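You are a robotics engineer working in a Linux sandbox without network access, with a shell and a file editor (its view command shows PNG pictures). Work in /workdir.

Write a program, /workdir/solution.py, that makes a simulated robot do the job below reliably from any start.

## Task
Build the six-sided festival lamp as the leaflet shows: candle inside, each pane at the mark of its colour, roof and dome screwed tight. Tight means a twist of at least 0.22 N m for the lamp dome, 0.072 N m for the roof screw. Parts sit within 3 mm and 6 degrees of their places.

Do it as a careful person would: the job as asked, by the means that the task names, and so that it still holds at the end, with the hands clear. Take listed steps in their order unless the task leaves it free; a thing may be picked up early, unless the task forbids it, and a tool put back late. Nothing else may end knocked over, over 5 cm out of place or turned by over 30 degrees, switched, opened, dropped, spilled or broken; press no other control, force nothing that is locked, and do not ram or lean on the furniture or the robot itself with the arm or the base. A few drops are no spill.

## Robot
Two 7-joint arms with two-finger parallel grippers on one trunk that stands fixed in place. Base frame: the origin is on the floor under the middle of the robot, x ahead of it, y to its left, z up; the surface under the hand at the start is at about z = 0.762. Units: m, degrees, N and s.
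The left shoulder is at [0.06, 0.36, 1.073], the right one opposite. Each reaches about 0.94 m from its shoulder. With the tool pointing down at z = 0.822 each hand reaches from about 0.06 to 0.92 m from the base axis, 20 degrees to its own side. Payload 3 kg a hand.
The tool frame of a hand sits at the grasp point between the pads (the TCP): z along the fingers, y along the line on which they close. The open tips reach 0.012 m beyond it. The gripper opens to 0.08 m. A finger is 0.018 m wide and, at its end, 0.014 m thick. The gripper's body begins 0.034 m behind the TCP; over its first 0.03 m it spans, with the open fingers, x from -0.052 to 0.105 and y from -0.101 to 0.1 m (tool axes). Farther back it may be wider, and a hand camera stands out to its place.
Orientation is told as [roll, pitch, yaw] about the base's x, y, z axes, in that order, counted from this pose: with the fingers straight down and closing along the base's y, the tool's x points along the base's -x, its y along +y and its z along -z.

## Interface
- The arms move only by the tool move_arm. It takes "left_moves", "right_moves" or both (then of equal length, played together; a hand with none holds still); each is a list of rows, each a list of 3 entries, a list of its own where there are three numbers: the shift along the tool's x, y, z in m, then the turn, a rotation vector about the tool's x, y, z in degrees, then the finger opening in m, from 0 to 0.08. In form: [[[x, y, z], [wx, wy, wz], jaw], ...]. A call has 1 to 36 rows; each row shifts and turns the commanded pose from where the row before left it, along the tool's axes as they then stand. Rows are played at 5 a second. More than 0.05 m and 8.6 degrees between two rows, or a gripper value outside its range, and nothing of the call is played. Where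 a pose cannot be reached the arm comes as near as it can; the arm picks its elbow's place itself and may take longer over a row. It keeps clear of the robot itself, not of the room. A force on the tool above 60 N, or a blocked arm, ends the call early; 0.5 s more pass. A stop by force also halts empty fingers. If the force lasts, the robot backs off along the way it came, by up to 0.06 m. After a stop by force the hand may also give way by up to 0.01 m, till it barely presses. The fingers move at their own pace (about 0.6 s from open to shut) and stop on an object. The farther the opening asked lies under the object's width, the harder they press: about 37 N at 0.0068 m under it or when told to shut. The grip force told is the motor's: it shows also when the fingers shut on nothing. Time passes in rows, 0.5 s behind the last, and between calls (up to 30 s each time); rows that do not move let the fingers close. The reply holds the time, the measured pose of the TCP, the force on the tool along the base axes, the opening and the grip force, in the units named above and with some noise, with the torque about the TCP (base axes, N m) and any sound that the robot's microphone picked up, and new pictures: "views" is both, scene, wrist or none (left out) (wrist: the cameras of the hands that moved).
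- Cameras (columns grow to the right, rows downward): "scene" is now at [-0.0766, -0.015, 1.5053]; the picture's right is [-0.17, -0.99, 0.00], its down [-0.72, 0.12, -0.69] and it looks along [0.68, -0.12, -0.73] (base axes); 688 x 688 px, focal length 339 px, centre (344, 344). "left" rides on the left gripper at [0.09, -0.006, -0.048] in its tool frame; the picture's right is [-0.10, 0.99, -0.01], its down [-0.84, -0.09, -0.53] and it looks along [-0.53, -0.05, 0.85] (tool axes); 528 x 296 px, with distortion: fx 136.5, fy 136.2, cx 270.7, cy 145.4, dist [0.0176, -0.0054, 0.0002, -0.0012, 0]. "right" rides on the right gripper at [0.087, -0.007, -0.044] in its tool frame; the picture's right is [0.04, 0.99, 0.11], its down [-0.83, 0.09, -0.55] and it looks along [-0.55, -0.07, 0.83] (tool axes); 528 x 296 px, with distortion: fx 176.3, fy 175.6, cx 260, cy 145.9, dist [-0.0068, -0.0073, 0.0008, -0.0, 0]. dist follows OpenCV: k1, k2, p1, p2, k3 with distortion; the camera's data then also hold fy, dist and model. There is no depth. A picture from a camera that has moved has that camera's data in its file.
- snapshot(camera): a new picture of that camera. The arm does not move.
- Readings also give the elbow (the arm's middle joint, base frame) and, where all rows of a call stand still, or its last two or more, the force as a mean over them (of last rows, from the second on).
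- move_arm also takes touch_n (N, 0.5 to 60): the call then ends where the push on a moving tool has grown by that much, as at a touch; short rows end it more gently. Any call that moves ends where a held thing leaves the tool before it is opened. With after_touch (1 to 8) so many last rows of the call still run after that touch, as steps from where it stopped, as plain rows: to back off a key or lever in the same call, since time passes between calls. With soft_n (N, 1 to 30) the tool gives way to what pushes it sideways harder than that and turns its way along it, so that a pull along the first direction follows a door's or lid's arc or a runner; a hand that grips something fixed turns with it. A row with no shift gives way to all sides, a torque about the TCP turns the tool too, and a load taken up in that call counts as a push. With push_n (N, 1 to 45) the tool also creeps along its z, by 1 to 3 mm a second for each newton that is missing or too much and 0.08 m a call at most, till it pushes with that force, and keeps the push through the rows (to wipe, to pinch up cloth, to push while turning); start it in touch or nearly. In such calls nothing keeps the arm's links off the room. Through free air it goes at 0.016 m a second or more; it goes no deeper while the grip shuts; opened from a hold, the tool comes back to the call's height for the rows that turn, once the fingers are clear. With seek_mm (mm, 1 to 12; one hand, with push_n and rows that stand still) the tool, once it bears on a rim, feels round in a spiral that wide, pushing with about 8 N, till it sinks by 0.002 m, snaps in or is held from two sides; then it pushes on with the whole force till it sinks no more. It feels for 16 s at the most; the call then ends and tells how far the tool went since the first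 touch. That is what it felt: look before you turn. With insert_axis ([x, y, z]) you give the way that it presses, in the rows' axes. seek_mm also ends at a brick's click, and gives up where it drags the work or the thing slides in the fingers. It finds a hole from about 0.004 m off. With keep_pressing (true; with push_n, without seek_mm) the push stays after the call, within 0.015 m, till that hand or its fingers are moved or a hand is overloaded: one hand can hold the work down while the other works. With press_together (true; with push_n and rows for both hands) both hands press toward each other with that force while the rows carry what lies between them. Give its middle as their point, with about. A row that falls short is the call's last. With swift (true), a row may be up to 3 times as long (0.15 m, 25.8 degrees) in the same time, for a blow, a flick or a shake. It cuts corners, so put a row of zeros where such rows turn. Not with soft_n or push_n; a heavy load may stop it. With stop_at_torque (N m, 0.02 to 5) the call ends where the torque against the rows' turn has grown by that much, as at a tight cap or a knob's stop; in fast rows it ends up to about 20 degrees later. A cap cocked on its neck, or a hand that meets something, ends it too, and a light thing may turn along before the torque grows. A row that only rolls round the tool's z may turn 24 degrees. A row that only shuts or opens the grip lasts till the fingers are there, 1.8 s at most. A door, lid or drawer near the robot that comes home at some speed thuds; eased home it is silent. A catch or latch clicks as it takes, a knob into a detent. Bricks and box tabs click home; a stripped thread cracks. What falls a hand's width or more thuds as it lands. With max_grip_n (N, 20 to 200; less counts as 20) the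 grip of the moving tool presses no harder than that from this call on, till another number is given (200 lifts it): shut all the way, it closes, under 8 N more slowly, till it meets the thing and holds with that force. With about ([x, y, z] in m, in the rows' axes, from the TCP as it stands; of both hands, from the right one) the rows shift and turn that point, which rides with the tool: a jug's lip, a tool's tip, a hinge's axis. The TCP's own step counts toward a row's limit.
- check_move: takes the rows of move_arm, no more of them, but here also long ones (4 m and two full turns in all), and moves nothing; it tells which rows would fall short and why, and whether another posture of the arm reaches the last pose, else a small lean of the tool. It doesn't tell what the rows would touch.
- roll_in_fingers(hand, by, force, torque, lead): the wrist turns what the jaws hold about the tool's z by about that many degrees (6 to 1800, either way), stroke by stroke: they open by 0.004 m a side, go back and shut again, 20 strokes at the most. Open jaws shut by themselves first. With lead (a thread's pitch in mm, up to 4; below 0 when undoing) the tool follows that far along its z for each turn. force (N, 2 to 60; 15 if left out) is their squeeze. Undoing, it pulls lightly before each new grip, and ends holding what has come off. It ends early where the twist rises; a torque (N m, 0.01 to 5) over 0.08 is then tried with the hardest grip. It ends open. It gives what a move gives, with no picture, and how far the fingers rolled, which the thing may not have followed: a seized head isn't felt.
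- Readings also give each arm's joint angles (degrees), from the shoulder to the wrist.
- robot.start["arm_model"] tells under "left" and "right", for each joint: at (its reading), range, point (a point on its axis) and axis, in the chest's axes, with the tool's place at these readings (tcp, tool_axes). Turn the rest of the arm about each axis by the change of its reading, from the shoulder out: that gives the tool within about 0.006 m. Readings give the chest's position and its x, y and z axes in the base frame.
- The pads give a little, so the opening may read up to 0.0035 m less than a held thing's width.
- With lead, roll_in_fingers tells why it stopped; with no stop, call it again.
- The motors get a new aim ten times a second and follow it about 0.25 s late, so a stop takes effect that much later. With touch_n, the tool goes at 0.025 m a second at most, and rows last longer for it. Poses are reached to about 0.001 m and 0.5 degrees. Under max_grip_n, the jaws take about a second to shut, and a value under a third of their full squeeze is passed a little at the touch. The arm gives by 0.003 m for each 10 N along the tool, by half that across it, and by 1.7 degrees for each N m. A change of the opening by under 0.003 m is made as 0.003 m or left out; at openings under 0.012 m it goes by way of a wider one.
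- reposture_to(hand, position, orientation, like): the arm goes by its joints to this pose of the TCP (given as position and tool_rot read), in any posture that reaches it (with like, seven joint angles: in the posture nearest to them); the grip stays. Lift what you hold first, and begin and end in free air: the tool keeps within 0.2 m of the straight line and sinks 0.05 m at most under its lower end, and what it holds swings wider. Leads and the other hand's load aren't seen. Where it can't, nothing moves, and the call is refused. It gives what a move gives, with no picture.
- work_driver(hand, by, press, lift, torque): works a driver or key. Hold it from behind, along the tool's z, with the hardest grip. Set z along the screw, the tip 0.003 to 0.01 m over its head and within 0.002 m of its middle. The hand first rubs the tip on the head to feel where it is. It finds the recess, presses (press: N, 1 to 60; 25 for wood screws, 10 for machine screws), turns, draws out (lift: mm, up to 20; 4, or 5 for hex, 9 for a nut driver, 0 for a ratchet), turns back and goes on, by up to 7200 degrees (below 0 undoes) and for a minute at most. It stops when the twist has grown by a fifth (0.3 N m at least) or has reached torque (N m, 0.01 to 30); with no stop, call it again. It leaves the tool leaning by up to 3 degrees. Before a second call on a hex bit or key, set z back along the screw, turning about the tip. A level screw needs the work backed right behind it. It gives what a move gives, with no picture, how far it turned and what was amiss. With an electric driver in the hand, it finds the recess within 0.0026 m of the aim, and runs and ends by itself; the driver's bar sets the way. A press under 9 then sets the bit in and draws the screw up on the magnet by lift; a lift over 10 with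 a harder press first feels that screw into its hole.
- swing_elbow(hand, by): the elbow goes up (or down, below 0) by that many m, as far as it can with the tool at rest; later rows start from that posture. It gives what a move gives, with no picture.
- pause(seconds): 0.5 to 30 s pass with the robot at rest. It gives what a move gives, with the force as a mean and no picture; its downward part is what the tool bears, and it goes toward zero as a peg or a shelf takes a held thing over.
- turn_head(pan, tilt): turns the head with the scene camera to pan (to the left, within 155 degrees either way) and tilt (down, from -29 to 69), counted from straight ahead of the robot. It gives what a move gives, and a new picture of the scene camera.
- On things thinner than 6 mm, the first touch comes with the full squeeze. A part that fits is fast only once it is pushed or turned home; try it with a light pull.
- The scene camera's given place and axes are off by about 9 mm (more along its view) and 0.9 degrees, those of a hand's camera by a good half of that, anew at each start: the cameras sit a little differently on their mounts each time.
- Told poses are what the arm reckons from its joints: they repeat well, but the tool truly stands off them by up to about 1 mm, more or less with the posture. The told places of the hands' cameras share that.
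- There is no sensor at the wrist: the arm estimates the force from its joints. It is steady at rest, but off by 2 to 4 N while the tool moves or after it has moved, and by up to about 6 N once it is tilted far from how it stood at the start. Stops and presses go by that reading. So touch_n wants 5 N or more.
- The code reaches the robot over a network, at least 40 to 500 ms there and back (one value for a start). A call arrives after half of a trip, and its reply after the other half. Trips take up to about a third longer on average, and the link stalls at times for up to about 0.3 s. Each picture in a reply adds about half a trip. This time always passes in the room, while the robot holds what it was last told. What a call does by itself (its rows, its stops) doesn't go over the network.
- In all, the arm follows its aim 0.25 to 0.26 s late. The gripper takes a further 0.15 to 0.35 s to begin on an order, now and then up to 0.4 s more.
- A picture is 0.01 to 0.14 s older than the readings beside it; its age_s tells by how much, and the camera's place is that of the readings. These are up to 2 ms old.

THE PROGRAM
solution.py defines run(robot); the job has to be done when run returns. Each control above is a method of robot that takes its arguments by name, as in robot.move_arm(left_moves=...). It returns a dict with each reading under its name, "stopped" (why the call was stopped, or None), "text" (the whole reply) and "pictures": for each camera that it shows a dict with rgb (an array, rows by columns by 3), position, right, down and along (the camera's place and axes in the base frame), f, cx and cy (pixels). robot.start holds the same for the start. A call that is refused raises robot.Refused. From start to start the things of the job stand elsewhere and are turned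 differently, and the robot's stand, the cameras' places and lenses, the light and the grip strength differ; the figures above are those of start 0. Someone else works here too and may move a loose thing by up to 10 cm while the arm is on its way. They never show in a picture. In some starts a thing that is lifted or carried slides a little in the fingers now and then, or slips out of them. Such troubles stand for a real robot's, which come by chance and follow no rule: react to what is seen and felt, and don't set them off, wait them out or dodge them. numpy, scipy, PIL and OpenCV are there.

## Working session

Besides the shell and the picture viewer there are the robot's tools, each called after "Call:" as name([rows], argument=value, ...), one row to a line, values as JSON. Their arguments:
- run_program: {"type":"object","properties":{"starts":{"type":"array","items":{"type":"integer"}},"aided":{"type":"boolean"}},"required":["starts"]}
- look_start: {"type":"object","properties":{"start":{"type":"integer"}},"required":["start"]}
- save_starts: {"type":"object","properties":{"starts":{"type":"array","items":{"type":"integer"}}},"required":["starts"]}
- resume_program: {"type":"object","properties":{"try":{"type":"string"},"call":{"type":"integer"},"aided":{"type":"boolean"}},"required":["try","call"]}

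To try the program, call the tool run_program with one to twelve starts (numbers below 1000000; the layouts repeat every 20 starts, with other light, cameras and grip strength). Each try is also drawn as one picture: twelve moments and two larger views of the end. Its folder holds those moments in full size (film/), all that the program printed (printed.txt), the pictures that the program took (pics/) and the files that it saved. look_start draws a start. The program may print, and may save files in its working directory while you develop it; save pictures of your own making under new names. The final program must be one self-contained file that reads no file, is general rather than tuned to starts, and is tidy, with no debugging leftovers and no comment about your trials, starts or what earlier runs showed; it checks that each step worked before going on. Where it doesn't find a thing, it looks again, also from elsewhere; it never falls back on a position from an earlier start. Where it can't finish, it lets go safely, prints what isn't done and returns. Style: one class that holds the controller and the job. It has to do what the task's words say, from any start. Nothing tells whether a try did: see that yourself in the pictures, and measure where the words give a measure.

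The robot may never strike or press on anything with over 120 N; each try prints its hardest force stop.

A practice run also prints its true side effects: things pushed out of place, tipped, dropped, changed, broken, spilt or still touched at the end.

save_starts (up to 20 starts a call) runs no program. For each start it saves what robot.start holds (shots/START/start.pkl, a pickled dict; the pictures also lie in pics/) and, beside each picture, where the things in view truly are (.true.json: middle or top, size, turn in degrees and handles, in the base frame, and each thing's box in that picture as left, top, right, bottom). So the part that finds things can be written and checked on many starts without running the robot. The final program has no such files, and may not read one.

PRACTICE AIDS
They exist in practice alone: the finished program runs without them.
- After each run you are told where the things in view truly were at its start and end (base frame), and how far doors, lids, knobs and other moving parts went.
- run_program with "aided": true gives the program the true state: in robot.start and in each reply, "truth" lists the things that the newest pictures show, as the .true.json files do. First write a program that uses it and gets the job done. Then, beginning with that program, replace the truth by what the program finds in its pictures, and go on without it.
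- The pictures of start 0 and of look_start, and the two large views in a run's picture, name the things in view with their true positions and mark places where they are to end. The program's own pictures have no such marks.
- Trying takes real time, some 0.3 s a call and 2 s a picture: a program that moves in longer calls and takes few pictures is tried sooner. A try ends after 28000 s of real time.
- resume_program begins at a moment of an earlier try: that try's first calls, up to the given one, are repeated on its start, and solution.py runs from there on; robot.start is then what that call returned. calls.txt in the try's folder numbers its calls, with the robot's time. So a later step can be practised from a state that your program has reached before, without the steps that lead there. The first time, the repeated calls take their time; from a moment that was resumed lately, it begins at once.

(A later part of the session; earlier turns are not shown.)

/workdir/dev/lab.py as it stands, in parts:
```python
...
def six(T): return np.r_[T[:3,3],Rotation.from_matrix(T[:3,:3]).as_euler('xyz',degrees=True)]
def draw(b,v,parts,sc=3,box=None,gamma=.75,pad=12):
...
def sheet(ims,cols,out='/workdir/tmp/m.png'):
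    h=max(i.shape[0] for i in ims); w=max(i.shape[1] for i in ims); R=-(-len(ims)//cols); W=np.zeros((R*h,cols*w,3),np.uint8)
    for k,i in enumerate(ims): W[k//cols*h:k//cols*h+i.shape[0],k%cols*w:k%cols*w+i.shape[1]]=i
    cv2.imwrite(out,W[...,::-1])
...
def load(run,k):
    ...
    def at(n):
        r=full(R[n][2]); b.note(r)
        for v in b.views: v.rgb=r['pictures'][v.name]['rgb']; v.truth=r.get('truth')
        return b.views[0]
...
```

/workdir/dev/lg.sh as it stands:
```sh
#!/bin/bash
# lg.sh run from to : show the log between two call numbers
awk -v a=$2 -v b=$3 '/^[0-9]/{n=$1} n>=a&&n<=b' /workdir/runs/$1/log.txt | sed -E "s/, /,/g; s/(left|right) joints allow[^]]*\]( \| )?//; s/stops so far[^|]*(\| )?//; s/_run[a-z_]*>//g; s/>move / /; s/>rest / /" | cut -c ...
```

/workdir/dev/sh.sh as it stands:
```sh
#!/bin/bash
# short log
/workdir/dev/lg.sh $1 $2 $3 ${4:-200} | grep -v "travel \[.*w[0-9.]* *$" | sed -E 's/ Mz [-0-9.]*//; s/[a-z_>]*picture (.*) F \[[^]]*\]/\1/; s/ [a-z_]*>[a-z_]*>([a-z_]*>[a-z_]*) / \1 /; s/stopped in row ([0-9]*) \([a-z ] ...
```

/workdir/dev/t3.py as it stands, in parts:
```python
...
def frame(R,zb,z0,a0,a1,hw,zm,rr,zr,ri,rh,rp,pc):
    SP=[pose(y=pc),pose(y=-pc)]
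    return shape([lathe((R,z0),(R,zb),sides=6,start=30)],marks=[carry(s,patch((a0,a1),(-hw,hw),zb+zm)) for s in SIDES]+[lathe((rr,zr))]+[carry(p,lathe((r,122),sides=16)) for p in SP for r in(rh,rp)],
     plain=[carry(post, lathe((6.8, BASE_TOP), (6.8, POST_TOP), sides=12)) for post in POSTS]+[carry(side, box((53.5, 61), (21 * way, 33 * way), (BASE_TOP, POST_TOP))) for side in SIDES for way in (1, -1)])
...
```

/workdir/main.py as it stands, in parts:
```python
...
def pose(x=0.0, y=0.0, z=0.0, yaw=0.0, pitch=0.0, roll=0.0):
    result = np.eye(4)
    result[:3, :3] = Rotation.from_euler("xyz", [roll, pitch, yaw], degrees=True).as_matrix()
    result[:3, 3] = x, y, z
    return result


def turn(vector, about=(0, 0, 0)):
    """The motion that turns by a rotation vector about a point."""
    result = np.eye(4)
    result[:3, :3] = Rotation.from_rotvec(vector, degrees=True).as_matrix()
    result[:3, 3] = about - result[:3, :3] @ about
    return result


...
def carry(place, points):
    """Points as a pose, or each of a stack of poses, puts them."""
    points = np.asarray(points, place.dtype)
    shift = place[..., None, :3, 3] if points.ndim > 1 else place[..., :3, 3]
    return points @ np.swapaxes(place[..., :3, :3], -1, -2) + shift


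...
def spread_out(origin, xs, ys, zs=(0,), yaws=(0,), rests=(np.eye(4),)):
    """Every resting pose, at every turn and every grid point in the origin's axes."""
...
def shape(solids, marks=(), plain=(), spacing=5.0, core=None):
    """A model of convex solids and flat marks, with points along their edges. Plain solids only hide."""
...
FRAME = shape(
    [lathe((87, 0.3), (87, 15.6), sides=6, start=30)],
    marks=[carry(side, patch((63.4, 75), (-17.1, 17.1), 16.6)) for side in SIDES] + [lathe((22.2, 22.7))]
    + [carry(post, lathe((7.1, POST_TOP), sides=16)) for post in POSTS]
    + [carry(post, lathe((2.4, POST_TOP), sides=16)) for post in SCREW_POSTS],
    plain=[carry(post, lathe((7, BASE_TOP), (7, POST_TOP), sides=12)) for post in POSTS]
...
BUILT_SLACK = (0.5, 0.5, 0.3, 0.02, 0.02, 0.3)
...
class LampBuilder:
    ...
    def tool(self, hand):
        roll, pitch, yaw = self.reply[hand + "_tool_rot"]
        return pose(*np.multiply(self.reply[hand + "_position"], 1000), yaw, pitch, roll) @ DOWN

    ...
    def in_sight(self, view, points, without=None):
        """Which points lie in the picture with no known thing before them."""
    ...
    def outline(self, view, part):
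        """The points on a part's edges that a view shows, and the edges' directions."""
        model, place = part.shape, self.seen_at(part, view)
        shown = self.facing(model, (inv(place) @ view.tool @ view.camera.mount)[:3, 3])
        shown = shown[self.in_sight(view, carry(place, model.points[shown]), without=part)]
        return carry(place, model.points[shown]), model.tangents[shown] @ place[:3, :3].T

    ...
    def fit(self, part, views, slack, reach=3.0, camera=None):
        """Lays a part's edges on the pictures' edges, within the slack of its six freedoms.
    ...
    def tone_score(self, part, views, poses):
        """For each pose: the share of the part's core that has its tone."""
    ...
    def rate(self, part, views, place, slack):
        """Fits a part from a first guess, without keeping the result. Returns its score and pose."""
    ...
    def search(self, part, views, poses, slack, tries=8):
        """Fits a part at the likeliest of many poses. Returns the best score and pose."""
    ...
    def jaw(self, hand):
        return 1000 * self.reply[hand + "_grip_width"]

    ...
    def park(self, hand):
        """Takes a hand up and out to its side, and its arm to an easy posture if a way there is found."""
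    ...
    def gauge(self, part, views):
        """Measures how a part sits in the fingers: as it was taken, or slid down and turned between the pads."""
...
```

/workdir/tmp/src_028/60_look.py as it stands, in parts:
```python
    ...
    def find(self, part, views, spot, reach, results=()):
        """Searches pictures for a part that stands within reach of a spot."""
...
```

```bash
cd /workdir; dev/sh.sh 064_start152 236 272 | cut -c1-200; echo ------; dev/sh.sh 064_start145 266 300 | cut -c1-200
```

```text
237 t440 r [589.2,-85.4,1014.9] [0.0,0.2,129.9] w55.8 PIC 
239 t444 r [501.4,-101.2,1015.5] [0.3,-0.2,60.2] w55.8 PIC 
241 t449 r [457.9,-23.2,1014.9] [-0.2,-0.3,-10.3] w55.8 PIC 
    search frame  True [0.83,0.72] [534.3,-30.9,791.3,0.0,0.0,-4.4] 
=== 9 the roof (call 241)
244 t455 r [376.9,-336.7,867.1] [0.1,0.1,47.0] w40.8 PIC 
246 t459 r [397.4,-338.4,852.4] [-0.1,0.1,86.9] w40.8 PIC 
    search roof  True [0.89,0.77] [397.0,-338.8,791.2,-0.0,-0.0,101.9] 
247 t460 r take>settle [397.0,-338.6,846.6] [-0.1,0.1,86.8] F [-2.4,1.9,1.0] w40.8  
248 t465 r take_by_top>take [396.8,-338.4,816.0] [-0.1,-0.4,86.9] F [-2.8,2.1,2.1] w40.8  
249 t467 r take>grip [396.7,-338.4,816.0] [-0.1,-0.4,86.9] F [-3.1,2.3,2.0] w15.3  
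250 t469 r lift>lift [397.0,-338.7,890.5] [0.0,-0.4,86.9] F [-2.2,2.5,-4.2] w15.3  
253 t474 r [611.7,-17.2,975.9] [-0.2,0.2,20.5] w15.3 PIC 
255 t478 r [533.6,-31.3,962.6] [0.2,0.2,-19.4] w15.0 PIC 
    search roof HELD False [0.37] [0.0,0.0,24.8,180.0,0.0,165.0] 
    search frame  False [0.36,0.1] [534.3,-30.9,791.3,0.0,0.0,-4.4] 
!!! Trouble with the roof: the frame isn't where it was seen
256 t480 r park>travel [534.0,-30.8,1123.6] [0.4,0.0,-19.4] F [-1.1,2.2,0.2] w0.3  heard: thud | r5 the held thing left the tool; the commanded pose
!!! Trouble with the roof: the roof slipped out of the fingers
258 t483 r [402.3,-38.4,1047.4] [-0.1,0.0,-0.1] w0.3 PIC 
260 t487 r [519.0,-161.4,1046.5] [-0.1,-0.1,80.3] w0.3 PIC 
262 t491 r [661.2,-68.5,1067.0] [0.3,-0.2,159.8] w0.3 PIC 
264 t496 r [548.1,-72.7,952.4] [-0.3,-0.4,120.2] w0.3 PIC 
266 t500 r [472.7,-65.7,952.1] [-0.2,-0.1,39.9] w0.3 PIC 
268 t504 r [466.1,10.7,952.8] [-0.2,0.1,-39.9] w0.3 PIC 
    search roof  False [0.35] None 
270 t509 r [441.8,-41.7,1046.3] [0.1,-0.1,-0.5] w0.3 PIC 
272 t513 r [560.2,-164.0,1047.7] [0.1,0.0,80.1] w0.3 PIC 
------
266 t523 r [349.0,-204.0,894.8] [0.0,-0.2,79.8] w40.3 PIC 
268 t527 r [344.5,-217.7,894.2] [0.1,0.2,160.1] w40.3 PIC 
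    search screw  True [0.72,0.58] [355.0,-228.3,798.4,0.0,0.0,99.8] 
270 t537 r [362.5,-205.7,914.8] [0.0,0.1,0.0] w40.3 PIC 
272 t541 r [348.8,-204.5,894.2] [-0.1,0.1,80.1] w40.3 PIC 
274 t546 r [344.6,-217.7,894.0] [-0.2,0.0,159.9] w40.3 PIC 
    search screw  True [0.66,0.48] [352.7,-197.2,797.7,-0.0,-0.0,27.8] 
277 t556 r [336.1,-221.3,850.8] [0.0,0.1,29.8] w15.4 PIC 
279 t560 r [354.9,-228.5,835.9] [0.0,0.1,69.9] w15.4 PIC 
    search screw  True [0.77,0.68] [355.3,-228.6,798.7,-0.0,0.0,99.8] 
280 t561 r take>settle [355.2,-228.4,828.9] [0.1,0.2,69.9] F [-0.3,-0.5,-0.2] w15.4  
281 t565 r take_by_top>take [355.9,-228.6,819.1] [-0.2,-0.2,69.6] F [-0.9,-2.0,4.3] w15.4  
282 t566 r take>grip [356.5,-228.3,820.2] [-0.1,-0.2,69.6] F [-1.4,-1.7,5.0] w8.0  r1 the force on the tool passed its limit at 60 N (the readings
283 t567 r lift>lift [355.6,-228.4,838.3] [0.2,-0.3,69.6] F [0.4,0.6,0.0] w8.9  r2 the held thing left the tool; the commanded pose is now the mea
!!! Trouble with starting screw 1: the right arm was stopped: r2 the held thing left the tool; the commanded pose is now the measured one
!!! Trouble with starting screw 1: the screw slipped out of the fingers
287 t576 r [511.5,5.5,1010.7] [0.3,-0.3,0.1] w0.0 PIC 
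289 t580 r [497.5,7.3,1010.0] [0.1,0.2,79.5] w0.0 PIC 
291 t584 r [494.5,-5.8,1010.5] [-0.2,-0.2,160.4] w0.0 PIC 
293 t591 r [466.6,-28.7,965.8] [0.0,0.0,119.8] w0.0 PIC 
295 t595 r [514.1,-30.1,965.9] [0.1,0.1,40.0] w0.0 PIC 
297 t600 r [520.3,-76.5,966.3] [0.0,-0.2,-39.9] w0.0 PIC 
    search screw  True [0.48,0.42] [489.7,-53.9,919.1,0.0,0.0,-92.2] 
!!! Trouble with starting screw 1: there is no room for the right hand at the screw
!!! Trouble with starting screw 1: there is no room for the right hand at the screw
!!! Trouble with starting screw 1: there is no room for the right hand at the screw
!!! Trouble with starting screw 1: there is no room for the right hand at the screw
!!! Trouble with starting screw 1: there is no room for the right hand at the screw
!!! Trouble with starting screw 1: there is no room for the right hand at the screw
```

```bash
cd /workdir && cat dev/t31.py dev/lab.py | cut -c1-260; sed -n '/^283 /,/^288 /p' runs/064_start145/log.txt | cut -c1-260; cd dev && python t31.py 064_start152 253 255 2>&1 | tail -3
```

```text
from lab import *
run=sys.argv[1]; S=steps(run); off=min(S.values()); b=load(run,min(S))
sheet([b.at(int(n)-off).rgb for n in sys.argv[2:]],2)
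import sys,glob,pickle,time,numpy as np,cv2
from types import SimpleNamespace as NS
np.set_printoptions(precision=2,suppress=True,linewidth=220)
open('/workdir/main.py','w').write(''.join(open(f).read() for f in sorted(glob.glob('/workdir/src/*.py'))))
sys.path.insert(0,'/workdir'); import main as M
from main import *
def old(run):
    "load an old-style shots.pkl -> builder, views (with .tag,.truth)"
    S=pickle.load(open(f'/workdir/runs/{run}/shots.pkl','rb'))
    b=LampBuilder.__new__(LampBuilder); b.cameras={}; b.parts=[]; V=[]
    for s in S:
        c=s['cam']; b.reply={}
        if c!='scene': b.reply={c+'_position':s['P'],c+'_tool_rot':Rotation.from_matrix(s['R']@np.diag([-1,1,-1])).as_euler('xyz',degrees=True),c+'_grip_width':s['jaw']}
        v=b.view(c,s); v.tag=s['tag']; v.truth=s['truth']; v.rgb=s['rgb']; V.append(v)
    return b,V
def things(V):
    T={}
    for v in V:
        for t in v.truth or []:
            if not any(u['name']==t['name'] and norm(np.subtract(u['centre'],t['centre']))<.006 for u in T.values()): T[len(T)]=t
    return list(T.values())
def tpose(t,dyaw=0): return pose(t['centre'][0]*1000,t['centre'][1]*1000,t['foot_top_z'][0]*1000,t['yaw']+dyaw)
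def part(shape,p,hand=None,**k): return NS(shape=shape,pose=p,hand=hand,**k)
def six(T): return np.r_[T[:3,3],Rotation.from_matrix(T[:3,:3]).as_euler('xyz',degrees=True)]
def draw(b,v,parts,sc=3,box=None,gamma=.75,pad=12):
    L=[]
    for p in parts:
        X,T=b.outline(v,p)
        if len(X): L.append(b.match(v,X,T,1.5)[:3])
    if box is None:
        U=np.vstack([l[0] for l in L]) if L else np.array([[0,0],[100,100]]); box=np.r_[np.maximum(U.min(0)-pad,0),U.max(0)+pad].astype(int)
    im=v.rgb[box[1]:box[3],box[0]:box[2]]
    if sc>30: sc=sc/max(im.shape[:2])
    im=cv2.resize((255*(im/255)**gamma).astype(np.uint8),None,fx=sc,fy=sc,interpolation=cv2.INTER_CUBIC)
    for u,n,o in L:
        for q,e in zip(u,o): cv2.circle(im,tuple((((q-box[:2]+.5)*sc-.5)*16).astype(int).tolist()),20,(0,255,0) if abs(e)<.9 else (255,0,255),-1,cv2.LINE_AA,4)
    return im
def sheet(ims,cols,out='/workdir/tmp/m.png'):
    h=max(i.shape[0] for i in ims); w=max(i.shape[1] for i in ims); R=-(-len(ims)//cols); W=np.zeros((R*h,cols*w,3),np.uint8)
    for k,i in enumerate(ims): W[k//cols*h:k//cols*h+i.shape[0],k%cols*w:k%cols*w+i.shape[1]]=i
    cv2.imwrite(out,W[...,::-1])
def geofit(make,g,sets,slack,cam=None,rounds=(3,2,1.5,1.5),prior=3):
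    "sets: (builder, part, views). fits dict g of shape parameters"
    names=list(g); g0=np.array([g[n] for n in names],float); x=g0.copy()
    for reach in rounds:
        S=make(**dict(zip(names,x))); D=[]
        key=lambda s:np.c_[s.points,abs(s.tangents)]
        for j in range(len(x)):
            S2=make(**dict(zip(names,x+1e-3*(np.arange(len(x))==j)))); d=(S2.points[cKDTree(key(S2)).query(key(S))[1]]-S.points); d-=S.tangents*(d*S.tangents).sum(1)[:,None]; d/=1e-3; d[norm(d,axis=1)>5]=0; D.append(d)
        D=np.array(D); tree=cKDTree(S.points); H=np.eye(len(x))/prior**2; r=-(x-g0)/prior**2; sc=[]
        for b,p,W in sets:
            p.shape=S; c=W[0].camera if cam else None
            sc.append(b.fit(p,W,slack,reach=reach,camera=c)); A=[];O=[];Wt=[]
            for v in W:
                X,_=b.outline(v,p)
                if not len(X): continue
                T=b.seen_at(p,v); i=tree.query(carry(inv(T),X))[1]; a,o,w=b.equations(v,p,p.pose[:3,3],reach)
                A.append(np.c_[a,np.einsum('pnk,nk->np',D[:,i],a[:,:3]@p.pose[:3,:3])]); O.append(o); Wt.append(w)
            A,O,Wt=map(np.concatenate,(A,O,Wt)); t=4*Wt*(O<100)/(1+(2*O/reach)**2)**1.5
            N=A.T*t@A; y=A.T*t@O; N[:12,:12]+=np.diag(np.r_[slack,M.CAMERA_SLACK if cam else np.full(6,1e-6)]**-2.)
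            K=N[12:,:12]@inv(N[:12,:12]); H+=N[12:,12:]-K@N[:12,12:]; r+=y[12:]-K@y[:12]
        x=x+1.3*np.linalg.solve(H,r)
    print({n:round(float(v),2) for n,v in zip(names,x)},'score',np.round(sc,2)); return dict(zip(names,x))
def cal_old(run,k=None):
    cal=pickle.load(open('/workdir/tmp/cal.pkl','rb')); k=int(run.split('start')[1]); b,V=old(run)
    for h in SIDE:
        if h in b.cameras:
            c=b.cameras[h]; e=c.error=cal[k,h][1]; c.mount=pose(*e[:3])@turn(e[3:],c.told[:3,3])@c.told
    return b,V,cal[k,'right'][2]
def load(run,k):
    "builder with the state before step k; b.at(n) gives the view of call n (and takes its readings)"
    d=f'/workdir/runs/{run}/'; R=pickle.load(open(d+'rec.pkl','rb')); S=pickle.load(open(d+f'state{k}.pkl','rb'))
    files={c:iter(sorted(glob.glob(d+f'pics/*_{c}.png'))) for c in('left','right','scene')}
    for _,_,r in R:
        for c,p in (r['pictures'].items() if r else ()): p['file']=next(files[c],None)
    def full(r): return {**r,'pictures':{c:{**p,'rgb':cv2.imread(p['file'])[...,::-1]} for c,p in r['pictures'].items()}}
    b=LampBuilder(NS(start=full(R[0][2])))
    for p,q in zip(b.parts,S.pop('_parts')): p.__dict__.update(q)
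    b.__dict__.update(S); b.R=R
    def at(n):
        r=full(R[n][2]); b.note(r)
        for v in b.views: v.rgb=r['pictures'][v.name]['rgb']; v.truth=r.get('truth')
        return b.views[0]
    b.at=at; return b
def calls(run,pat):
    import re
    return [int(l.split()[0]) for l in open(f'/workdir/runs/{run}/log.txt') if l[0].isdigit() and re.search(pat,l)]
def steps(run):
    import re
    return {int(m[1]):int(m[2]) for l in open(f'/workdir/runs/{run}/log.txt') if (m:=re.match(r'=== (\d+) .*call (\d+)',l))}
283 t567 r stand_screw>pick>lift>lift [355.6, -228.4, 838.3] [0.2, -0.3, 69.6] F [0.4, 0.6, 0.0] Mz -0.03 w8.9  stopped in row 2 (right hand): the held thing left the tool; the commanded pose is now the measured one
!!! Trouble with starting screw 1: the right arm was stopped: stopped in row 2 (right hand): the held thing left the tool; the commanded pose is now the measured one
285 t571 r approach>picture_beside>picture_from>travel [503.8, -1.7, 967.9] [0.2, 0.2, 104.2] F [1.3, -0.1, -0.1] Mz 0.09 w0.0  
!!! Trouble with starting screw 1: the screw slipped out of the fingers
286 t575 r locate>look_around>picture_from>travel [511.5, 5.6, 1010.7] [0.3, -0.3, 0.1] F [0.5, -0.7, 0.4] Mz 0.02 w0.0  
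287 t576 r locate>look_around>picture_from>picture [511.5, 5.5, 1010.7] [0.3, -0.3, 0.1] F [0.4, -0.7, 0.5] Mz 0.02 w0.0 PIC 
288 t579 r locate>look_around>picture_from>travel [497.5, 7.3, 1010.1] [0.1, 0.2, 79.6] F [0.1, 0.2, -0.1] Mz 0.13 w0.0  
```

View /workdir/tmp/m.png

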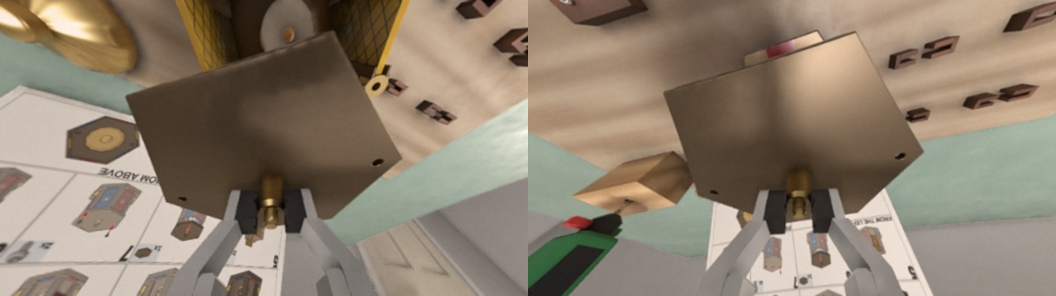

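```bash
cd /workdir/dev && cat > t51.py <<'E'
from lab import *
import re
b=load('064_start152',9); V=[b.at(253),b.at(255)]
r=b.roof; r.hand='right'; P=pose(0,0,24.8,165,0,180)
for v in V:
    for z in (0,3,6,9,12):
        s,p=b.rate(r,[v],pose(z=z)@P,(1.5,.4,1.5,.4,1,1.5)); print(z,round(s,2),six(p))
H={'candle':None,'pane':94,'roof':24.5,'screw':19,'dome':55,'screwdriver':198}
for d in sorted(glob.glob('/workdir/runs/0[456]*')):
    if d[-12:].count('_') and int(d.split('/')[-1][:3]) in (40,43,46,48,52,57,64):
        out=[]; L=open(d+'/log.txt').read().split('\n')
        for i,l in enumerate(L):
            m=re.search(r'search (?:\w+ )?(\w+) HELD (\w+) \[([^\]]*)\] \[([^\]]*)\]',l)
            if m:
                x=np.array(m[4].split(','),float); h=H[m[1]] or (75.5 if '064' in d else 77.5)
                if (abs(x[2]-h)>2.5 or abs(x[4])>3 or m[2]=='False') and abs(x[3])>150: out.append(f"{m[1]}{'' if m[2]=='True' else '!'} {x[2]-h:.1f}/{x[4]:.0f}")
                if m[1]=='roof': out.append('F'+re.search(r'\[([^,]*)',L[i+1])[1])
        print(d.split('/')[-1][:3],d.split('start')[-1],' '.join(out),end=' | ')
E
python t51.py
```

```text
0 0.23 [  0.76  -0.14  25.19 179.54  -0.2  165.36]
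3 0.34 [ -0.08  -0.99  27.83 179.8    0.86 165.49]
6 0.75 [   0.25   -0.     31.38 -179.94   -0.18  165.18]
9 0.71 [   0.25   -0.05   31.4  -179.92   -0.15  165.17]
12 0.26 [  0.33   0.31  34.38 179.85   0.47 164.78]
0 0.29 [  0.03  -0.09  25.65 179.4    1.84 165.01]
3 0.29 [   0.32    0.82   27.82 -179.31    1.68  165.59]
6 0.37 [ -0.33  -0.87  30.67 179.03   1.67 165.59]
9 0.37 [ -0.28  -0.19  32.9  179.49   1.56 165.62]
12 0.73 [  0.44   0.06  36.34 179.98  -0.38 165.19]
040 21 F0.63 screw 3.0/0 | 040 22 candle -3.3/0 F0.61 screw 3.3/-0 screw! 3.4/0 | 040 23 F0.62 screw 3.7/0 screw! 1.2/0 | 040 25  | 040 29 F0.54 screw 3.0/-0 screw 2.8/0 | 040 33  | 043 40 candle -2.6/-0 F0.72 screw 3.6/0 screw! 2.8/0 | 043 44 F0.73 screw 3.5/0 screw 4.1/-0 | 043 45 F0.7 screw 3.6/-0 screw 2.8/0 | 043 46 F0.72 | 043 47 candle -3.0/0 F0.69 | 043 50 F0.58 screw 3.6/-0 | 043 52 candle -3.0/0 F0.54 screw 3.6/0 screw 3.6/0 | 043 53 F0.55 screw 3.2/-0 screw! 1.6/0 | 043 55  | 043 56 F0.57 screw 2.8/-0 screw 3.0/0 | 043 57 F0.72 screw 1.7/6 | 043 58 F0.64 screw 3.1/0 | 046 1 F0.82 | 046 106 F0.74 | 046 112 F0.82 | 046 19 F0.81 | 046 4 candle 3.5/-1 F0.76 | 046 57 F0.8 | 048 61 F0.56 screw! 2.4/0 | 048 62 F0.79 screw 2.6/-0 | 048 63 F0.94 screw 3.2/0 | 048 66 roof 3.0/-0 F0.76 | 048 67 F0.74 screw! 1.0/0 | 048 68 F0.87 | 048 69 F0.72 screw 3.3/0 screw 2.6/0 | 048 74 F0.93 screw 3.1/-0 screw 3.7/0 | 048 75 F0.69 roof 8.1/0 F0.67 screw 3.2/-0 | 048 77 candle -2.8/0 F0.74 screw! -0.1/0 screw! 0.2/0 | 048 78 F0.83 screw 3.3/0 | 048 79 candle -2.6/1 F0.73 screw! 2.8/0 | 052 80 F0.81 screw 3.1/0 screw! 2.9/-0 | 052 84 F0.72 screw 4.8/-0 screw! 1.8/0 | 052 85 roof 7.1/-0 F0.73 screw 2.8/0 screw! 2.7/0 dome 8.4/-0 dome 9.0/-0 | 052 86 F0.79 screw 0.1/7 | 052 87 F0.76 | 052 90 F0.79 screw 4.3/4 screw!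 1.7/0 | 052 92 candle -2.9/0 F0.86 screw 3.6/0 screw! 1.8/0 | 052 93 pane 17.0/0 F0.8 screw 3.8/0 screw 3.1/-0 | 052 95 roof 4.4/-0 F0.83 screw 2.8/-0 | 052 96  | 052 97 roof 4.9/-0 F0.87 roof 11.0/-0 F0.74 | 052 98 F0.95 screw -0.1/18 screw 0.2/16 screw! 0.2/16 | 057 121  | 057 122 F0.71 screw! 2.9/0 screw! 2.7/0 | 057 123 F0.53 screw 3.3/-0 | 057 125  | 057 126 F0.83 screw! 0.7/0 screw! 0.3/0 | 057 129 F0.7 screw 2.7/-0 screw! 3.0/0 | 057 130 F0.61 screw 3.6/-0 screw 2.7/0 | 057 134 F0.68 | 057 135 F0.61 screw 3.8/1 | 057 136 F0.77 screw 4.4/-0 screw! 3.4/-0 | 057 138 F0.67 screw 4.3/-0 | 057 139 candle 5.3/-1 F0.79 | 064 140 F0.73 screw 4.2/0 screw! 2.9/0 | 064 141 F0.87 screw 3.7/0 screw! 3.0/0 | 064 143 F0.55 screw! 2.2/0 screw! 3.4/0 | 064 144 roof 8.9/0 F0.72 roof 19.9/1 F0.7 screw 3.4/-0 screw! 1.5/0 | 064 145 F0.77 | 064 147 F0.77 | 064 152 roof! 0.3/0 F0.36 | 064 153 roof 5.6/0 F0.69 screw 3.0/0 screw! 3.0/0 | 064 156 F0.72 | 064 157 pane 2.8/-1 F0.89 | 064 165 roof 5.9/-0 F0.93 screw 3.8/0 screw 3.3/0 | 064 185 F0.71 screw 3.3/-0 screw! 2.4/0 | 
```

```bash
cd /workdir
dev/sh.sh 064_start185 40 62 | cut -c1-150; grep -B4 -A2 "passed its limit" runs/064_start185/log.txt | cut -c1-200; echo; for d in runs/064_* runs/057_*; do grep -h "stand_screw>pick>take_by_top>take " $d/log.txt | sed -E 's/.*F \[[^,]*, [^,]*, ([^]]*)\].*w[0-9.]+ */\1 /; s/stopped in row ([0-9]*).*/T\1/' | tr '\n' ';'; done
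```

```text
40 t116 r take_by_top>take [463.6,-178.6,863.2] [0.0,-0.1,63.5] F [0.2,-0.6,0.9] w56.0  
41 t118 r take>grip [463.7,-178.6,863.4] [-0.1,-0.1,63.5] F [0.3,-0.5,0.7] w36.8  
42 t120 r lift>lift [463.1,-178.4,938.6] [0.0,0.0,63.5] F [-1.3,-0.6,-2.1] w36.8  
45 t125 r [505.5,-71.1,1016.2] [-0.1,-0.3,103.8] w36.8 PIC 
47 t128 r [488.3,-62.4,1001.7] [-0.5,0.2,64.3] w36.8 PIC 
    search candle HELD True [0.53] [-2.9,0.0,73.9,-179.8,0.1,-119.9] 
    search frame  True [0.87,0.75] [490.0,-59.1,788.8,-0.0,-0.0,3.9] 
48 t130 r fit_candle>bring>settle [488.7,-61.6,993.4] [0.0,0.3,63.8] F [0.8,-2.5,0.8] w36.8  
49 t133 r bring>settle [489.0,-61.1,892.7] [0.2,-0.1,63.9] F [-0.4,1.2,0.5] w36.8  
50 t134 r bring>settle [489.0,-62.4,892.9] [0.2,-0.1,63.9] F [0.3,1.1,-0.1] w36.8  
51 t137 r lift>lift [488.6,-61.9,882.5] [0.2,0.0,63.9] F [-1.2,-0.7,0.9] w36.8  r10 TOUCH
52 t138 r lift>lift [488.4,-62.3,884.9] [0.2,0.0,63.9] F [-1.1,0.1,0.4] w36.8  
53 t139 r bring>settle [489.5,-61.8,884.9] [0.1,0.7,64.4] F [-3.4,-1.0,0.9] w36.8  
54 t140 r bring>settle [489.8,-61.5,884.7] [0.1,0.9,64.4] F [-4.9,-4.5,1.7] w36.8  
55 t141 r bring>settle [490.5,-60.6,885.3] [0.3,1.0,64.5] F [-5.2,-4.2,-0.1] w36.8  
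56 t142 r lift>lift [490.6,-60.5,883.1] [0.1,0.8,64.5] F [-0.7,-3.0,0.8] w36.8  r4 TOUCH
57 t144 r lift>lift [490.7,-60.7,884.5] [0.1,0.8,63.9] F [-1.4,-4.1,0.5] w36.8  
58 t144 r bring>settle [490.0,-60.6,885.6] [0.0,0.2,64.4] F [0.2,-5.0,0.8] w36.8  
59 t146 r bring>settle [489.7,-60.1,885.7] [-0.1,0.3,64.4] F [0.1,-6.5,1.3] w36.8  
60 t148 r lift>lift [489.8,-59.7,883.1] [-0.1,0.3,64.4] F [0.0,-4.4,1.5] w36.8  r6 TOUCH
61 t149 r lift>lift [489.7,-60.0,884.5] [-0.2,0.2,64.4] F [-1.1,-4.5,-1.0] w36.8  
62 t150 r bring>settle [488.8,-60.2,886.4] [0.0,-0.2,63.9] F [0.8,-2.3,-1.4] w36.8  
385 t728 r take_by_top>take>approach>travel [355.9, -228.1, 835.5] [0.0, 0.0, 84.8] F [-0.1, -3.0, 1.5] Mz -0.03 w15.4  
386 t729 r take_by_top>take>approach>picture [355.7, -228.3, 835.5] [0.0, 0.0, 84.8] F [-0.4, -3.2, 1.6] Mz -0.03 w15.4 PIC 
    search screw  True [0.8, 0.72] [355.8, -228.1, 798.2, 0.0, -0.0, -20.1] 
387 t731 r pick>take_by_top>take>settle [355.6, -228.1, 829.5] [0.0, 0.0, 84.8] F [-0.1, -4.1, 0.8] Mz -0.01 w15.4  
388 t735 r stand_screw>pick>take_by_top>take [356.1, -228.6, 819.2] [0.0, 0.0, 84.8] F [0.0, -0.6, 0.3] Mz 0.03 w15.4  stopped in row 14 (right hand): the force on the tool passed its limit at 60 N (t
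389 t736 r take_by_top>take>lift>lift [356.3, -228.6, 819.8] [0.0, 0.0, 84.8] F [0.3, -1.7, 0.2] Mz 0.02 w15.4  
390 t738 r pick>take_by_top>take>grip [356.4, -228.6, 819.9] [0.0, 0.0, 84.8] F [0.5, -1.6, 0.3] Mz 0.03 w7.5  

1.9 T13;2.0 T14;0.6 T14;-0.5 T14;4.1 T14;4.7 T12;-0.9 T14;0.2 T14;4.3 ;0.8 ;0.4 ;1.6 T14;1.7 T14;2.2 ;2.9 ;2.7 ;2.1 ;-0.2 T14;0.4 T14;0.3 T14;-1.0 T14;-1.9 T12;-0.9 T14;1.6 T14;4.2 ;0.6 ;0.8 ;2.1 T14;1.6 T13;1.3 T14;1.1 T14;0.4 T14;-0.2 T14;0.7 T13;2.4 T14;1.3 T14;3.7 T14;2.9 ;3.6 ;2.0 ;
```

```bash
cd /workdir && cat > dev/t52.py <<'E'
import glob,re
for d in sorted(glob.glob('/workdir/runs/057_*')+glob.glob('/workdir/runs/064_*')):
    T=open(d+'/log.txt').read(); T=T[T.index('=== 1 '):]; T=T[:T.find('=== 2 ')]
    P=lambda l:[float(x) for x in re.findall(r'\[([^\]]*)\]',l)[0].split(',')]
    Q=lambda l,k=1:[float(x) for x in re.findall(r'\[([^\]]*)\]',l)[k].split(',')]
    L=T.split('\n'); f=Q(next(l for l in L if 'search frame' in l)); g=next(l for l in L if 'HELD' in l)
    tk=next(l for l in L if 'take>grip' in l); lo=[l for l in L if 'lower>lift' in l]
    print(d[-12:],'take',round(P(tk)[2]-f[2],1),'gauge',P(g),Q(g)[:3],'touch',round(P(lo[0])[2]-f[2],1),'T' if 'TOUCH' in lo[0] else '-','yaw',round((Q(lo[0])[2]-f[5])%60),len(lo))
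E
python dev/t52.py
```

```text
057_start121 take 76.1 gauge [0.57] [-2.2, -0.5, 76.4] touch 92.3 T yaw 16 1
057_start122 take 76.2 gauge [0.61] [-0.8, -0.1, 76.7] touch 92.5 T yaw 30 1
057_start123 take 75.8 gauge [0.69] [-0.1, 0.1, 75.8] touch 91.8 T yaw 14 1
057_start125 take 78.3 gauge [0.73] [0.6, -0.0, 77.7] touch 94.6 T yaw 60 1
057_start126 take 76.6 gauge [0.59] [0.1, -1.0, 76.8] touch 92.7 T yaw 45 1
057_start129 take 76.5 gauge [0.75] [-0.8, -0.3, 76.6] touch 92.6 T yaw 45 1
057_start130 take 76.0 gauge [0.74] [-0.9, 0.9, 76.2] touch 92.3 T yaw 16 1
057_start134 take 76.2 gauge [0.61] [-0.5, -0.8, 76.2] touch 92.2 T yaw 16 1
057_start135 take 75.9 gauge [0.67] [-1.7, -0.7, 75.3] touch 92.0 T yaw 0 1
057_start136 take 75.9 gauge [0.68] [-0.2, 0.2, 75.8] touch 92.3 T yaw 15 1
057_start138 take 75.0 gauge [0.76] [-0.6, -0.3, 75.1] touch 91.2 T yaw 16 1
057_start139 take 74.6 gauge [0.78] [-0.2, 0.4, 75.2] touch 99.3 T yaw 45 39
064_start140 take 74.2 gauge [0.72] [-1.0, 0.5, 74.5] touch 90.5 T yaw 46 1
064_start141 take 74.7 gauge [0.72] [-1.1, 0.6, 75.2] touch 91.1 T yaw 15 1
064_start143 take 74.5 gauge [0.76] [-0.3, 0.1, 74.3] touch 90.9 T yaw 15 1
064_start144 take 75.1 gauge [0.75] [-1.1, 0.6, 75.1] touch 91.4 T yaw 15 1
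064_start145 take 75.2 gauge [0.6] [-3.8, -0.7, 75.9] touch 91.6 T yaw 60 1
064_start147 take 75.6 gauge [0.72] [-0.2, 0.1, 75.2] touch 91.7 T yaw 46 1
064_start152 take 76.4 gauge [0.75] [-0.2, -0.2, 76.9] touch 92.7 T yaw 30 1
064_start153 take 76.4 gauge [0.74] [-0.9, -0.7, 75.7] touch 92.3 T yaw 16 1
064_start156 take 75.3 gauge [0.69] [-0.9, 0.4, 75.4] touch 91.7 T yaw 15 1
064_start157 take 74.9 gauge [0.76] [-0.6, 0.2, 74.8] touch 91.3 T yaw 0 1
064_start165 take 74.5 gauge [0.69] [-5.1, -0.5, 75.1] touch 90.8 T yaw 0 1
064_start185 take 74.6 gauge [0.53] [-2.9, 0.0, 73.9] touch 93.7 T yaw 0 39
```

```bash
cd /workdir; nproc; cat > dev/t53.py <<'E'
from lab import *
import re,os
from multiprocessing import Pool
cv2.setNumThreads(1)
def cases(run):
    L=open(f'/workdir/runs/{run}/log.txt').read().split('\n'); pics=[]; k=0; out=[]
    for l in L:
        if l.startswith('==='): k=int(l.split()[1])
        if ' PIC' in l: pics.append((int(l.split()[0]),l.split()[2]))
        m=re.search(r'search (.*) HELD (\w+) \[([^\]]*)\] \[([^\]]*)\]',l)
        if m and pics[-1][0]-pics[-2][0]<4: out.append((run,k,m[1],pics[-2][0],pics[-1][0],{'l':'left','r':'right'}[pics[-1][1]],float(m[3]),np.array(m[4].split(','),float)))
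    return out
def setup(c):
    run,k,name,n1,n2,hand,sc,x=c
    b=load(run,k); V=[b.at(n1),b.at(n2)]
    p=next(p for p in b.parts if p.name==name and p.seat is None); p.hand=hand; p.pose=pose(*x[:3],x[5],x[4],x[3])
    return b,V,p
def one(c):
    b,V,part=setup(c); P=part.pose
    pivot = 0, 0, np.clip(carry(part.pose, part.shape.corners)[:, 2].min(), 0, 10)
    slides = spread_out(pose(), [0], [0], part.grid * np.arange(-2, 9) / 2, rests=[turn((0, tilt, 0), pivot) for tilt in range(-24, 25, 2)])
    slack = 0.1 if b.jaw(part.hand) < 10 else 1.5, 0.4, 1.5, 0.4, 1, 1.5
    s1=b.rate(part,V[:1],P,slack); s2=b.rate(part,V[1:],P,slack); sl=b.search(part,V[1:],slides@P,slack,3)
    d=lambda Q:abs(carry(Q-P,part.shape.corners)).max()
    return c,s1[0],s2[0],sl[0],d(s1[1]),d(s2[1]),d(sl[1]),(sl[1]-P)[2,3]
if __name__=='__main__':
    C=[c for d in sorted(glob.glob('/workdir/runs/0*')) if int(d.split('/')[-1][:3]) in (52,57,64) for c in cases(d.split('/')[-1])]
    with Pool(os.cpu_count()) as p: R=p.map(one,C,4)
    pickle.dump(R,open('/workdir/tmp/gauge.pkl','wb'))
    for n in('candle','pane','roof','screw','screwdriver','dome'):
        Q=[r for r in R if r[0][2].split()[-1]==n]; A=np.array([r[1:] for r in Q])
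        print(n,len(Q),'s1',np.percentile(A[:,0],[0,10,50]),'s2',np.percentile(A[:,1],[0,10,50]),'ratio',np.percentile(A[:,1]/A[:,0],[0,5,95,100]),'d2',np.percentile(A[:,4],[50,90,100]))
        for r in Q:
            if r[3]>1.15*r[2] and r[3]>.44 and r[6]>1.5: print('   ',r[0][0],r[0][4],np.round(r[1:],2))
E
cd dev; OMP_NUM_THREADS=1 OPENBLAS_NUM_THREADS=1 timeout 560 python t53.py
```

```text
2Traceback (most recent call last):
  File "/workdir/dev/t53.py", line 27, in <module>
    C=[c for d in sorted(glob.glob('/workdir/runs/0*')) if int(d.split('/')[-1][:3]) in (52,57,64) for c in cases(d.split('/')[-1])]
                                                                                                            ~~~~~^^^^^^^^^^^^^^^^^^
  File "/workdir/dev/t53.py", line 11, in cases
    if m and pics[-1][0]-pics[-2][0]<4: out.append((run,k,m[1],pics[-2][0],pics[-1][0],{'l':'left','r':'right'}[pics[-1][1]],float(m[3]),np.array(m[4].split(','),float)))
                                                                                                                             ~~~~~^^^^^^
ValueError: could not convert string to float: '0.75, 0.75'
```

```bash
cd /workdir && python - <<'E'
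import glob,re,collections
C=collections.defaultdict(collections.Counter)
for d in sorted(glob.glob('runs/0*')):
    if int(d[5:8]) not in (43,48,52,57,64): continue
    name=None;n=0
    for l in open(d+'/log.txt').read().split('\n')+['===']:
        m=re.search(r'search (.*) HELD',l)
        if m or l.startswith('==='):
            if n: C[name][(n+1)//2]+=1
            n=0; name=m[1] if m else None
        if 'lower>lift' in l: n+=1
for k,v in C.items(): print(k,sorted(v.items()))
E
```

```text
candle [(1, 60), (19, 2)]
roof [(1, 55), (19, 3)]
screw [(1, 94), (2, 5), (3, 2), (4, 3), (11, 1), (19, 2)]
screwdriver [(1, 42), (2, 6), (3, 1), (4, 1), (7, 1)]
dome [(1, 50), (5, 1)]
```

```bash
cd /workdir; cd dev; sed -i 's/float(m\[3\]),/float(m[3].split(",")[0]),/' t53.py; OMP_NUM_THREADS=1 OPENBLAS_NUM_THREADS=1 timeout 560 python t53.py
```

```text
candle 38 s1 [0.49 0.55 0.69] s2 [0.5  0.55 0.66] ratio [0.7  0.72 1.32 1.38] d2 [0.31 0.95 1.65]
    052_start84 46 [ 0.76  0.53  0.62  0.25  0.28  2.78 -0.08]
    057_start126 46 [ 0.59  0.54  0.62  2.16  0.67  3.64 -0.07]
    064_start185 47 [0.52 0.63 0.74 1.82 1.35 4.01 3.77]
pane 206 s1 [0.58 0.68 0.78] s2 [0.52 0.69 0.77] ratio [0.75 0.86 1.16 1.26] d2 [0.16 0.48 1.79]
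    064_start156 127 [0.73 0.56 0.68 0.13 0.52 2.41 0.61]
roof 35 s1 [0.23 0.68 0.73] s2 [0.29 0.66 0.73] ratio [0.9  0.92 1.11 1.26] d2 [0.15 0.33 3.48]
    064_start152 255 [ 0.23  0.29  0.73  1.24  3.48 12.01 11.54]
screw 64 s1 [0.2  0.28 0.46] s2 [0.26 0.32 0.46] ratio [0.6  0.68 1.78 2.19] d2 [0.22 0.85 1.75]
    052_start84 317 [0.29 0.36 0.48 0.36 1.04 3.71 3.56]
    052_start95 416 [0.46 0.35 0.44 0.12 0.32 2.83 2.6 ]
    064_start141 294 [0.47 0.49 0.59 0.11 0.39 2.13 0.42]
    064_start143 301 [0.33 0.36 0.47 1.49 1.43 2.12 0.64]
screwdriver 95 s1 [0.72 0.77 0.83] s2 [0.67 0.78 0.83] ratio [0.86 0.92 1.09 1.11] d2 [0.23 0.34 0.84]
dome 32 s1 [0.34 0.46 0.56] s2 [0.4  0.5  0.58] ratio [0.82 0.85 1.29 1.33] d2 [0.4  0.89 1.15]
```

```bash
cd /workdir/dev && cat > t54.py <<'E'
from t53 import *
ims=[]
for run in ('064_start152','064_start143','057_start123','064_start165'):
    c=next(c for c in cases(run) if c[2]=='roof'); b,V,r=setup(c)
    if run.endswith('152'): print('nominal',b.rate(b.frame,V,b.frame.pose,BUILT_SLACK)[0]); r.pose=pose(z=11.5)@r.pose
    print(run,[round(b.rate(b.frame,W,b.frame.pose,BUILT_SLACK)[0],2) for W in (V,V[:1],V[1:])],'fit',round(b.fit(b.frame,V,BUILT_SLACK),2),'tone',b.tone_score(b.frame,V,b.frame.pose[None]),[len(b.outline(v,b.frame)[0]) for v in V])
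    ims.append(draw(b,V[0],[b.frame],sc=2,box=np.array([130,0,420,150])))
sheet(ims,2)
E
python t54.py
```

```text
nominal 0.3128205128205128
064_start152 [np.float64(0.3), np.float64(0.27), np.float64(0.29)] fit 0.75 tone [0.] [36, 31]
064_start143 [np.float64(0.48), np.float64(0.33), np.float64(0.58)] fit 0.48 tone [0.8] [18, 80]
057_start123 [np.float64(0.46), np.float64(0.22), np.float64(0.48)] fit 0.51 tone [0.5] [4, 74]
064_start165 [np.float64(0.81), np.float64(0.56), np.float64(0.79)] fit 0.81 tone [0.75] [46, 101]
```

View /workdir/tmp/m.png

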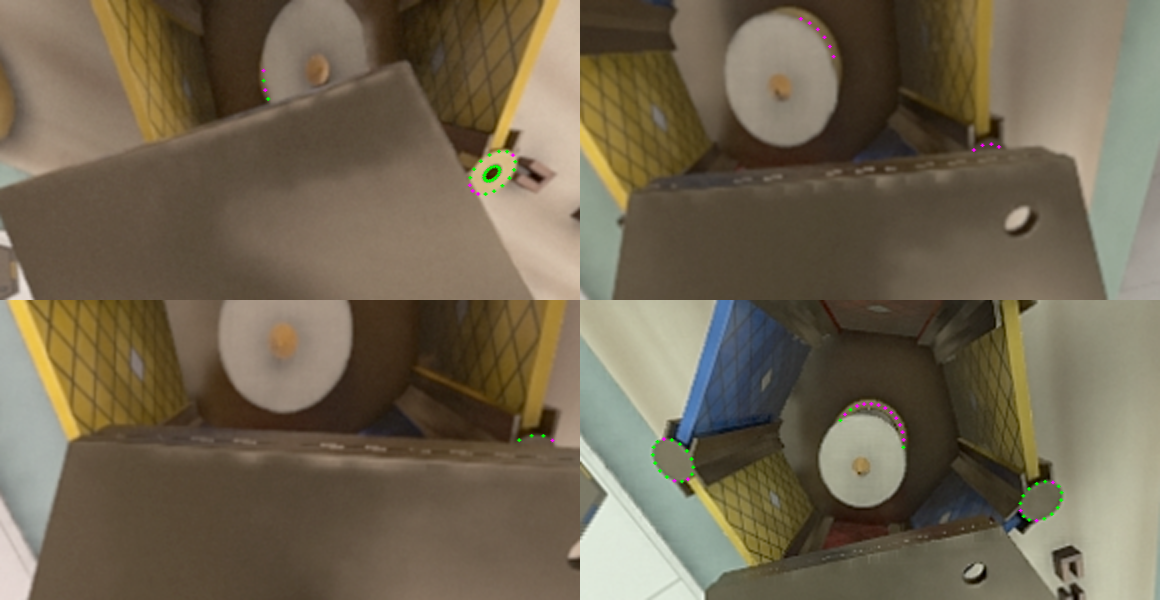

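```bash
cd /workdir/dev; cat > t55.py <<'E'
from t53 import *
S=[]
for d in sorted(glob.glob('/workdir/runs/064_*')+glob.glob('/workdir/runs/057_start12[23]')):
    run=d.split('/')[-1]; c=next((c for c in cases(run) if c[2]=='roof'),None)
    if c: S.append(setup(c))
def ev(name,f):
    R=[]
    for b,V,r in S:
        for way in (1,-1):
            v=NS(**vars(V[1])); v.tool=V[1].tool@f(way)
            R.append((len(b.outline(v,b.frame)[0]),b.in_sight(v,carry(b.frame.pose,FRAME.core),b.frame).sum()))
    R=np.array(R); print(name,'off',f(1)[:3,3].round(),'edges',np.percentile(R[:,0],[0,50]),'core',np.percentile(R[:,1],[0,50]))
ev('now',lambda w:pose(0,20*w,-15,40*w)@pose(-90))
for back,side,up in ((70,0,15),(60,45,15),(60,90,15),(45,90,15),(60,-90,15),(60,120,15),(45,135,15),(60,90,60),(60,120,60),(90,90,15),(0,120,15)):
    ev((back,side,up),lambda w:pose(0,20*w,-up,40*w)@pose(-back,side*w))
E
python t55.py
```

```text
now off [-69. -38. -15.] edges [ 6.  44.5] core [0. 4.]
(70, 0, 15) off [-54. -25. -15.] edges [23.  71.5] core [2. 6.]
(60, 45, 15) off [-75.  16. -15.] edges [ 48.  125.5] core [2. 5.]
(60, 90, 15) off [-104.   50.  -15.] edges [ 55. 136.] core [2. 6.]
(45, 90, 15) off [-92.  60. -15.] edges [ 72. 154.] core [4. 6.]
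(60, -90, 15) off [ 12. -88. -15.] edges [ 55. 151.] core [2. 5.]
(60, 120, 15) off [-123.   73.  -15.] edges [ 51. 138.] core [1. 6.]
(45, 135, 15) off [-121.   94.  -15.] edges [ 62.  152.5] core [3. 7.]
(60, 90, 60) off [-104.   50.  -60.] edges [ 69.  175.5] core [2.  7.5]
(60, 120, 60) off [-123.   73.  -60.] edges [ 70.  185.5] core [3. 8.]
(90, 90, 15) off [-127.   31.  -15.] edges [ 41.  125.5] core [2. 6.]
(0, 120, 15) off [-77. 112. -15.] edges [ 81.  157.5] core [2. 5.]
```

```bash
cd /workdir/dev && sed -e "s/c\[2\]=='roof'/c[2]=='dome'/; s/b\.frame/b.roof/g; s/FRAME/ROOF/; s/pose(-90)/pose(-40)/" -e "s/^for back,side,up in .*/for back,side,up in ((20,40,15),(25,50,15),(30,60,15),(40,80,15)):/" t55.py > t56.py && python t56.py; grep -h -A1 "search dome HELD" ../runs/06[4]*/log.txt ../runs/05[27]*/log.txt | grep "search roof" | sed -E 's/.*(True|False) \[([^,]*),.*/\2/' | sort -n | tr '\n' ' '; cat ed.py
```

```text
now off [-31.  -6. -15.] edges [ 93. 120.] core [7. 9.]
(20, 40, 15) off [-41.  38. -15.] edges [127. 142.] core [7. 8.]
(25, 50, 15) off [-51.  42. -15.] edges [131.  150.5] core [7. 8.]
(30, 60, 15) off [-62.  47. -15.] edges [137. 154.] core [7. 9.]
(40, 80, 15) off [-82.  56. -15.] edges [136. 175.] core [11. 11.]
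0.15 0.59 0.76 0.77 0.78 0.79 0.8 0.8 0.83 0.83 0.83 0.83 0.84 0.84 0.84 0.84 0.84 0.85 0.85 0.85 0.86 0.86 0.86 0.87 0.87 0.87 0.88 0.88 0.89 0.89 0.92 0.92 import glob
def sub(a,b):
    hits=[f for f in glob.glob('/workdir/src/*.py')+['/workdir/dev/hook.py'] if a in open(f).read()]
    assert len(hits)==1 and open(hits[0]).read().count(a)==1,(hits,a[:80])
    s=open(hits[0]).read(); open(hits[0],'w').write(s.replace(a,b))
def method(name,text):
    "replace a whole method (text may be empty or hold several)"
    import re
    for f in glob.glob('/workdir/src/*.py'):
        s=open(f).read(); m=re.search(r'^(    @staticmethod\n)?    def '+name+r'\(.*?(?=^\n    def |^\n    @|^\n    # ---|^\n\ndef |\Z)',s,re.S|re.M)
        if m: open(f,'w').write(s[:m.start()]+text.lstrip('\n')+s[m.end()+(not text):]); return
    raise KeyError(name)
```

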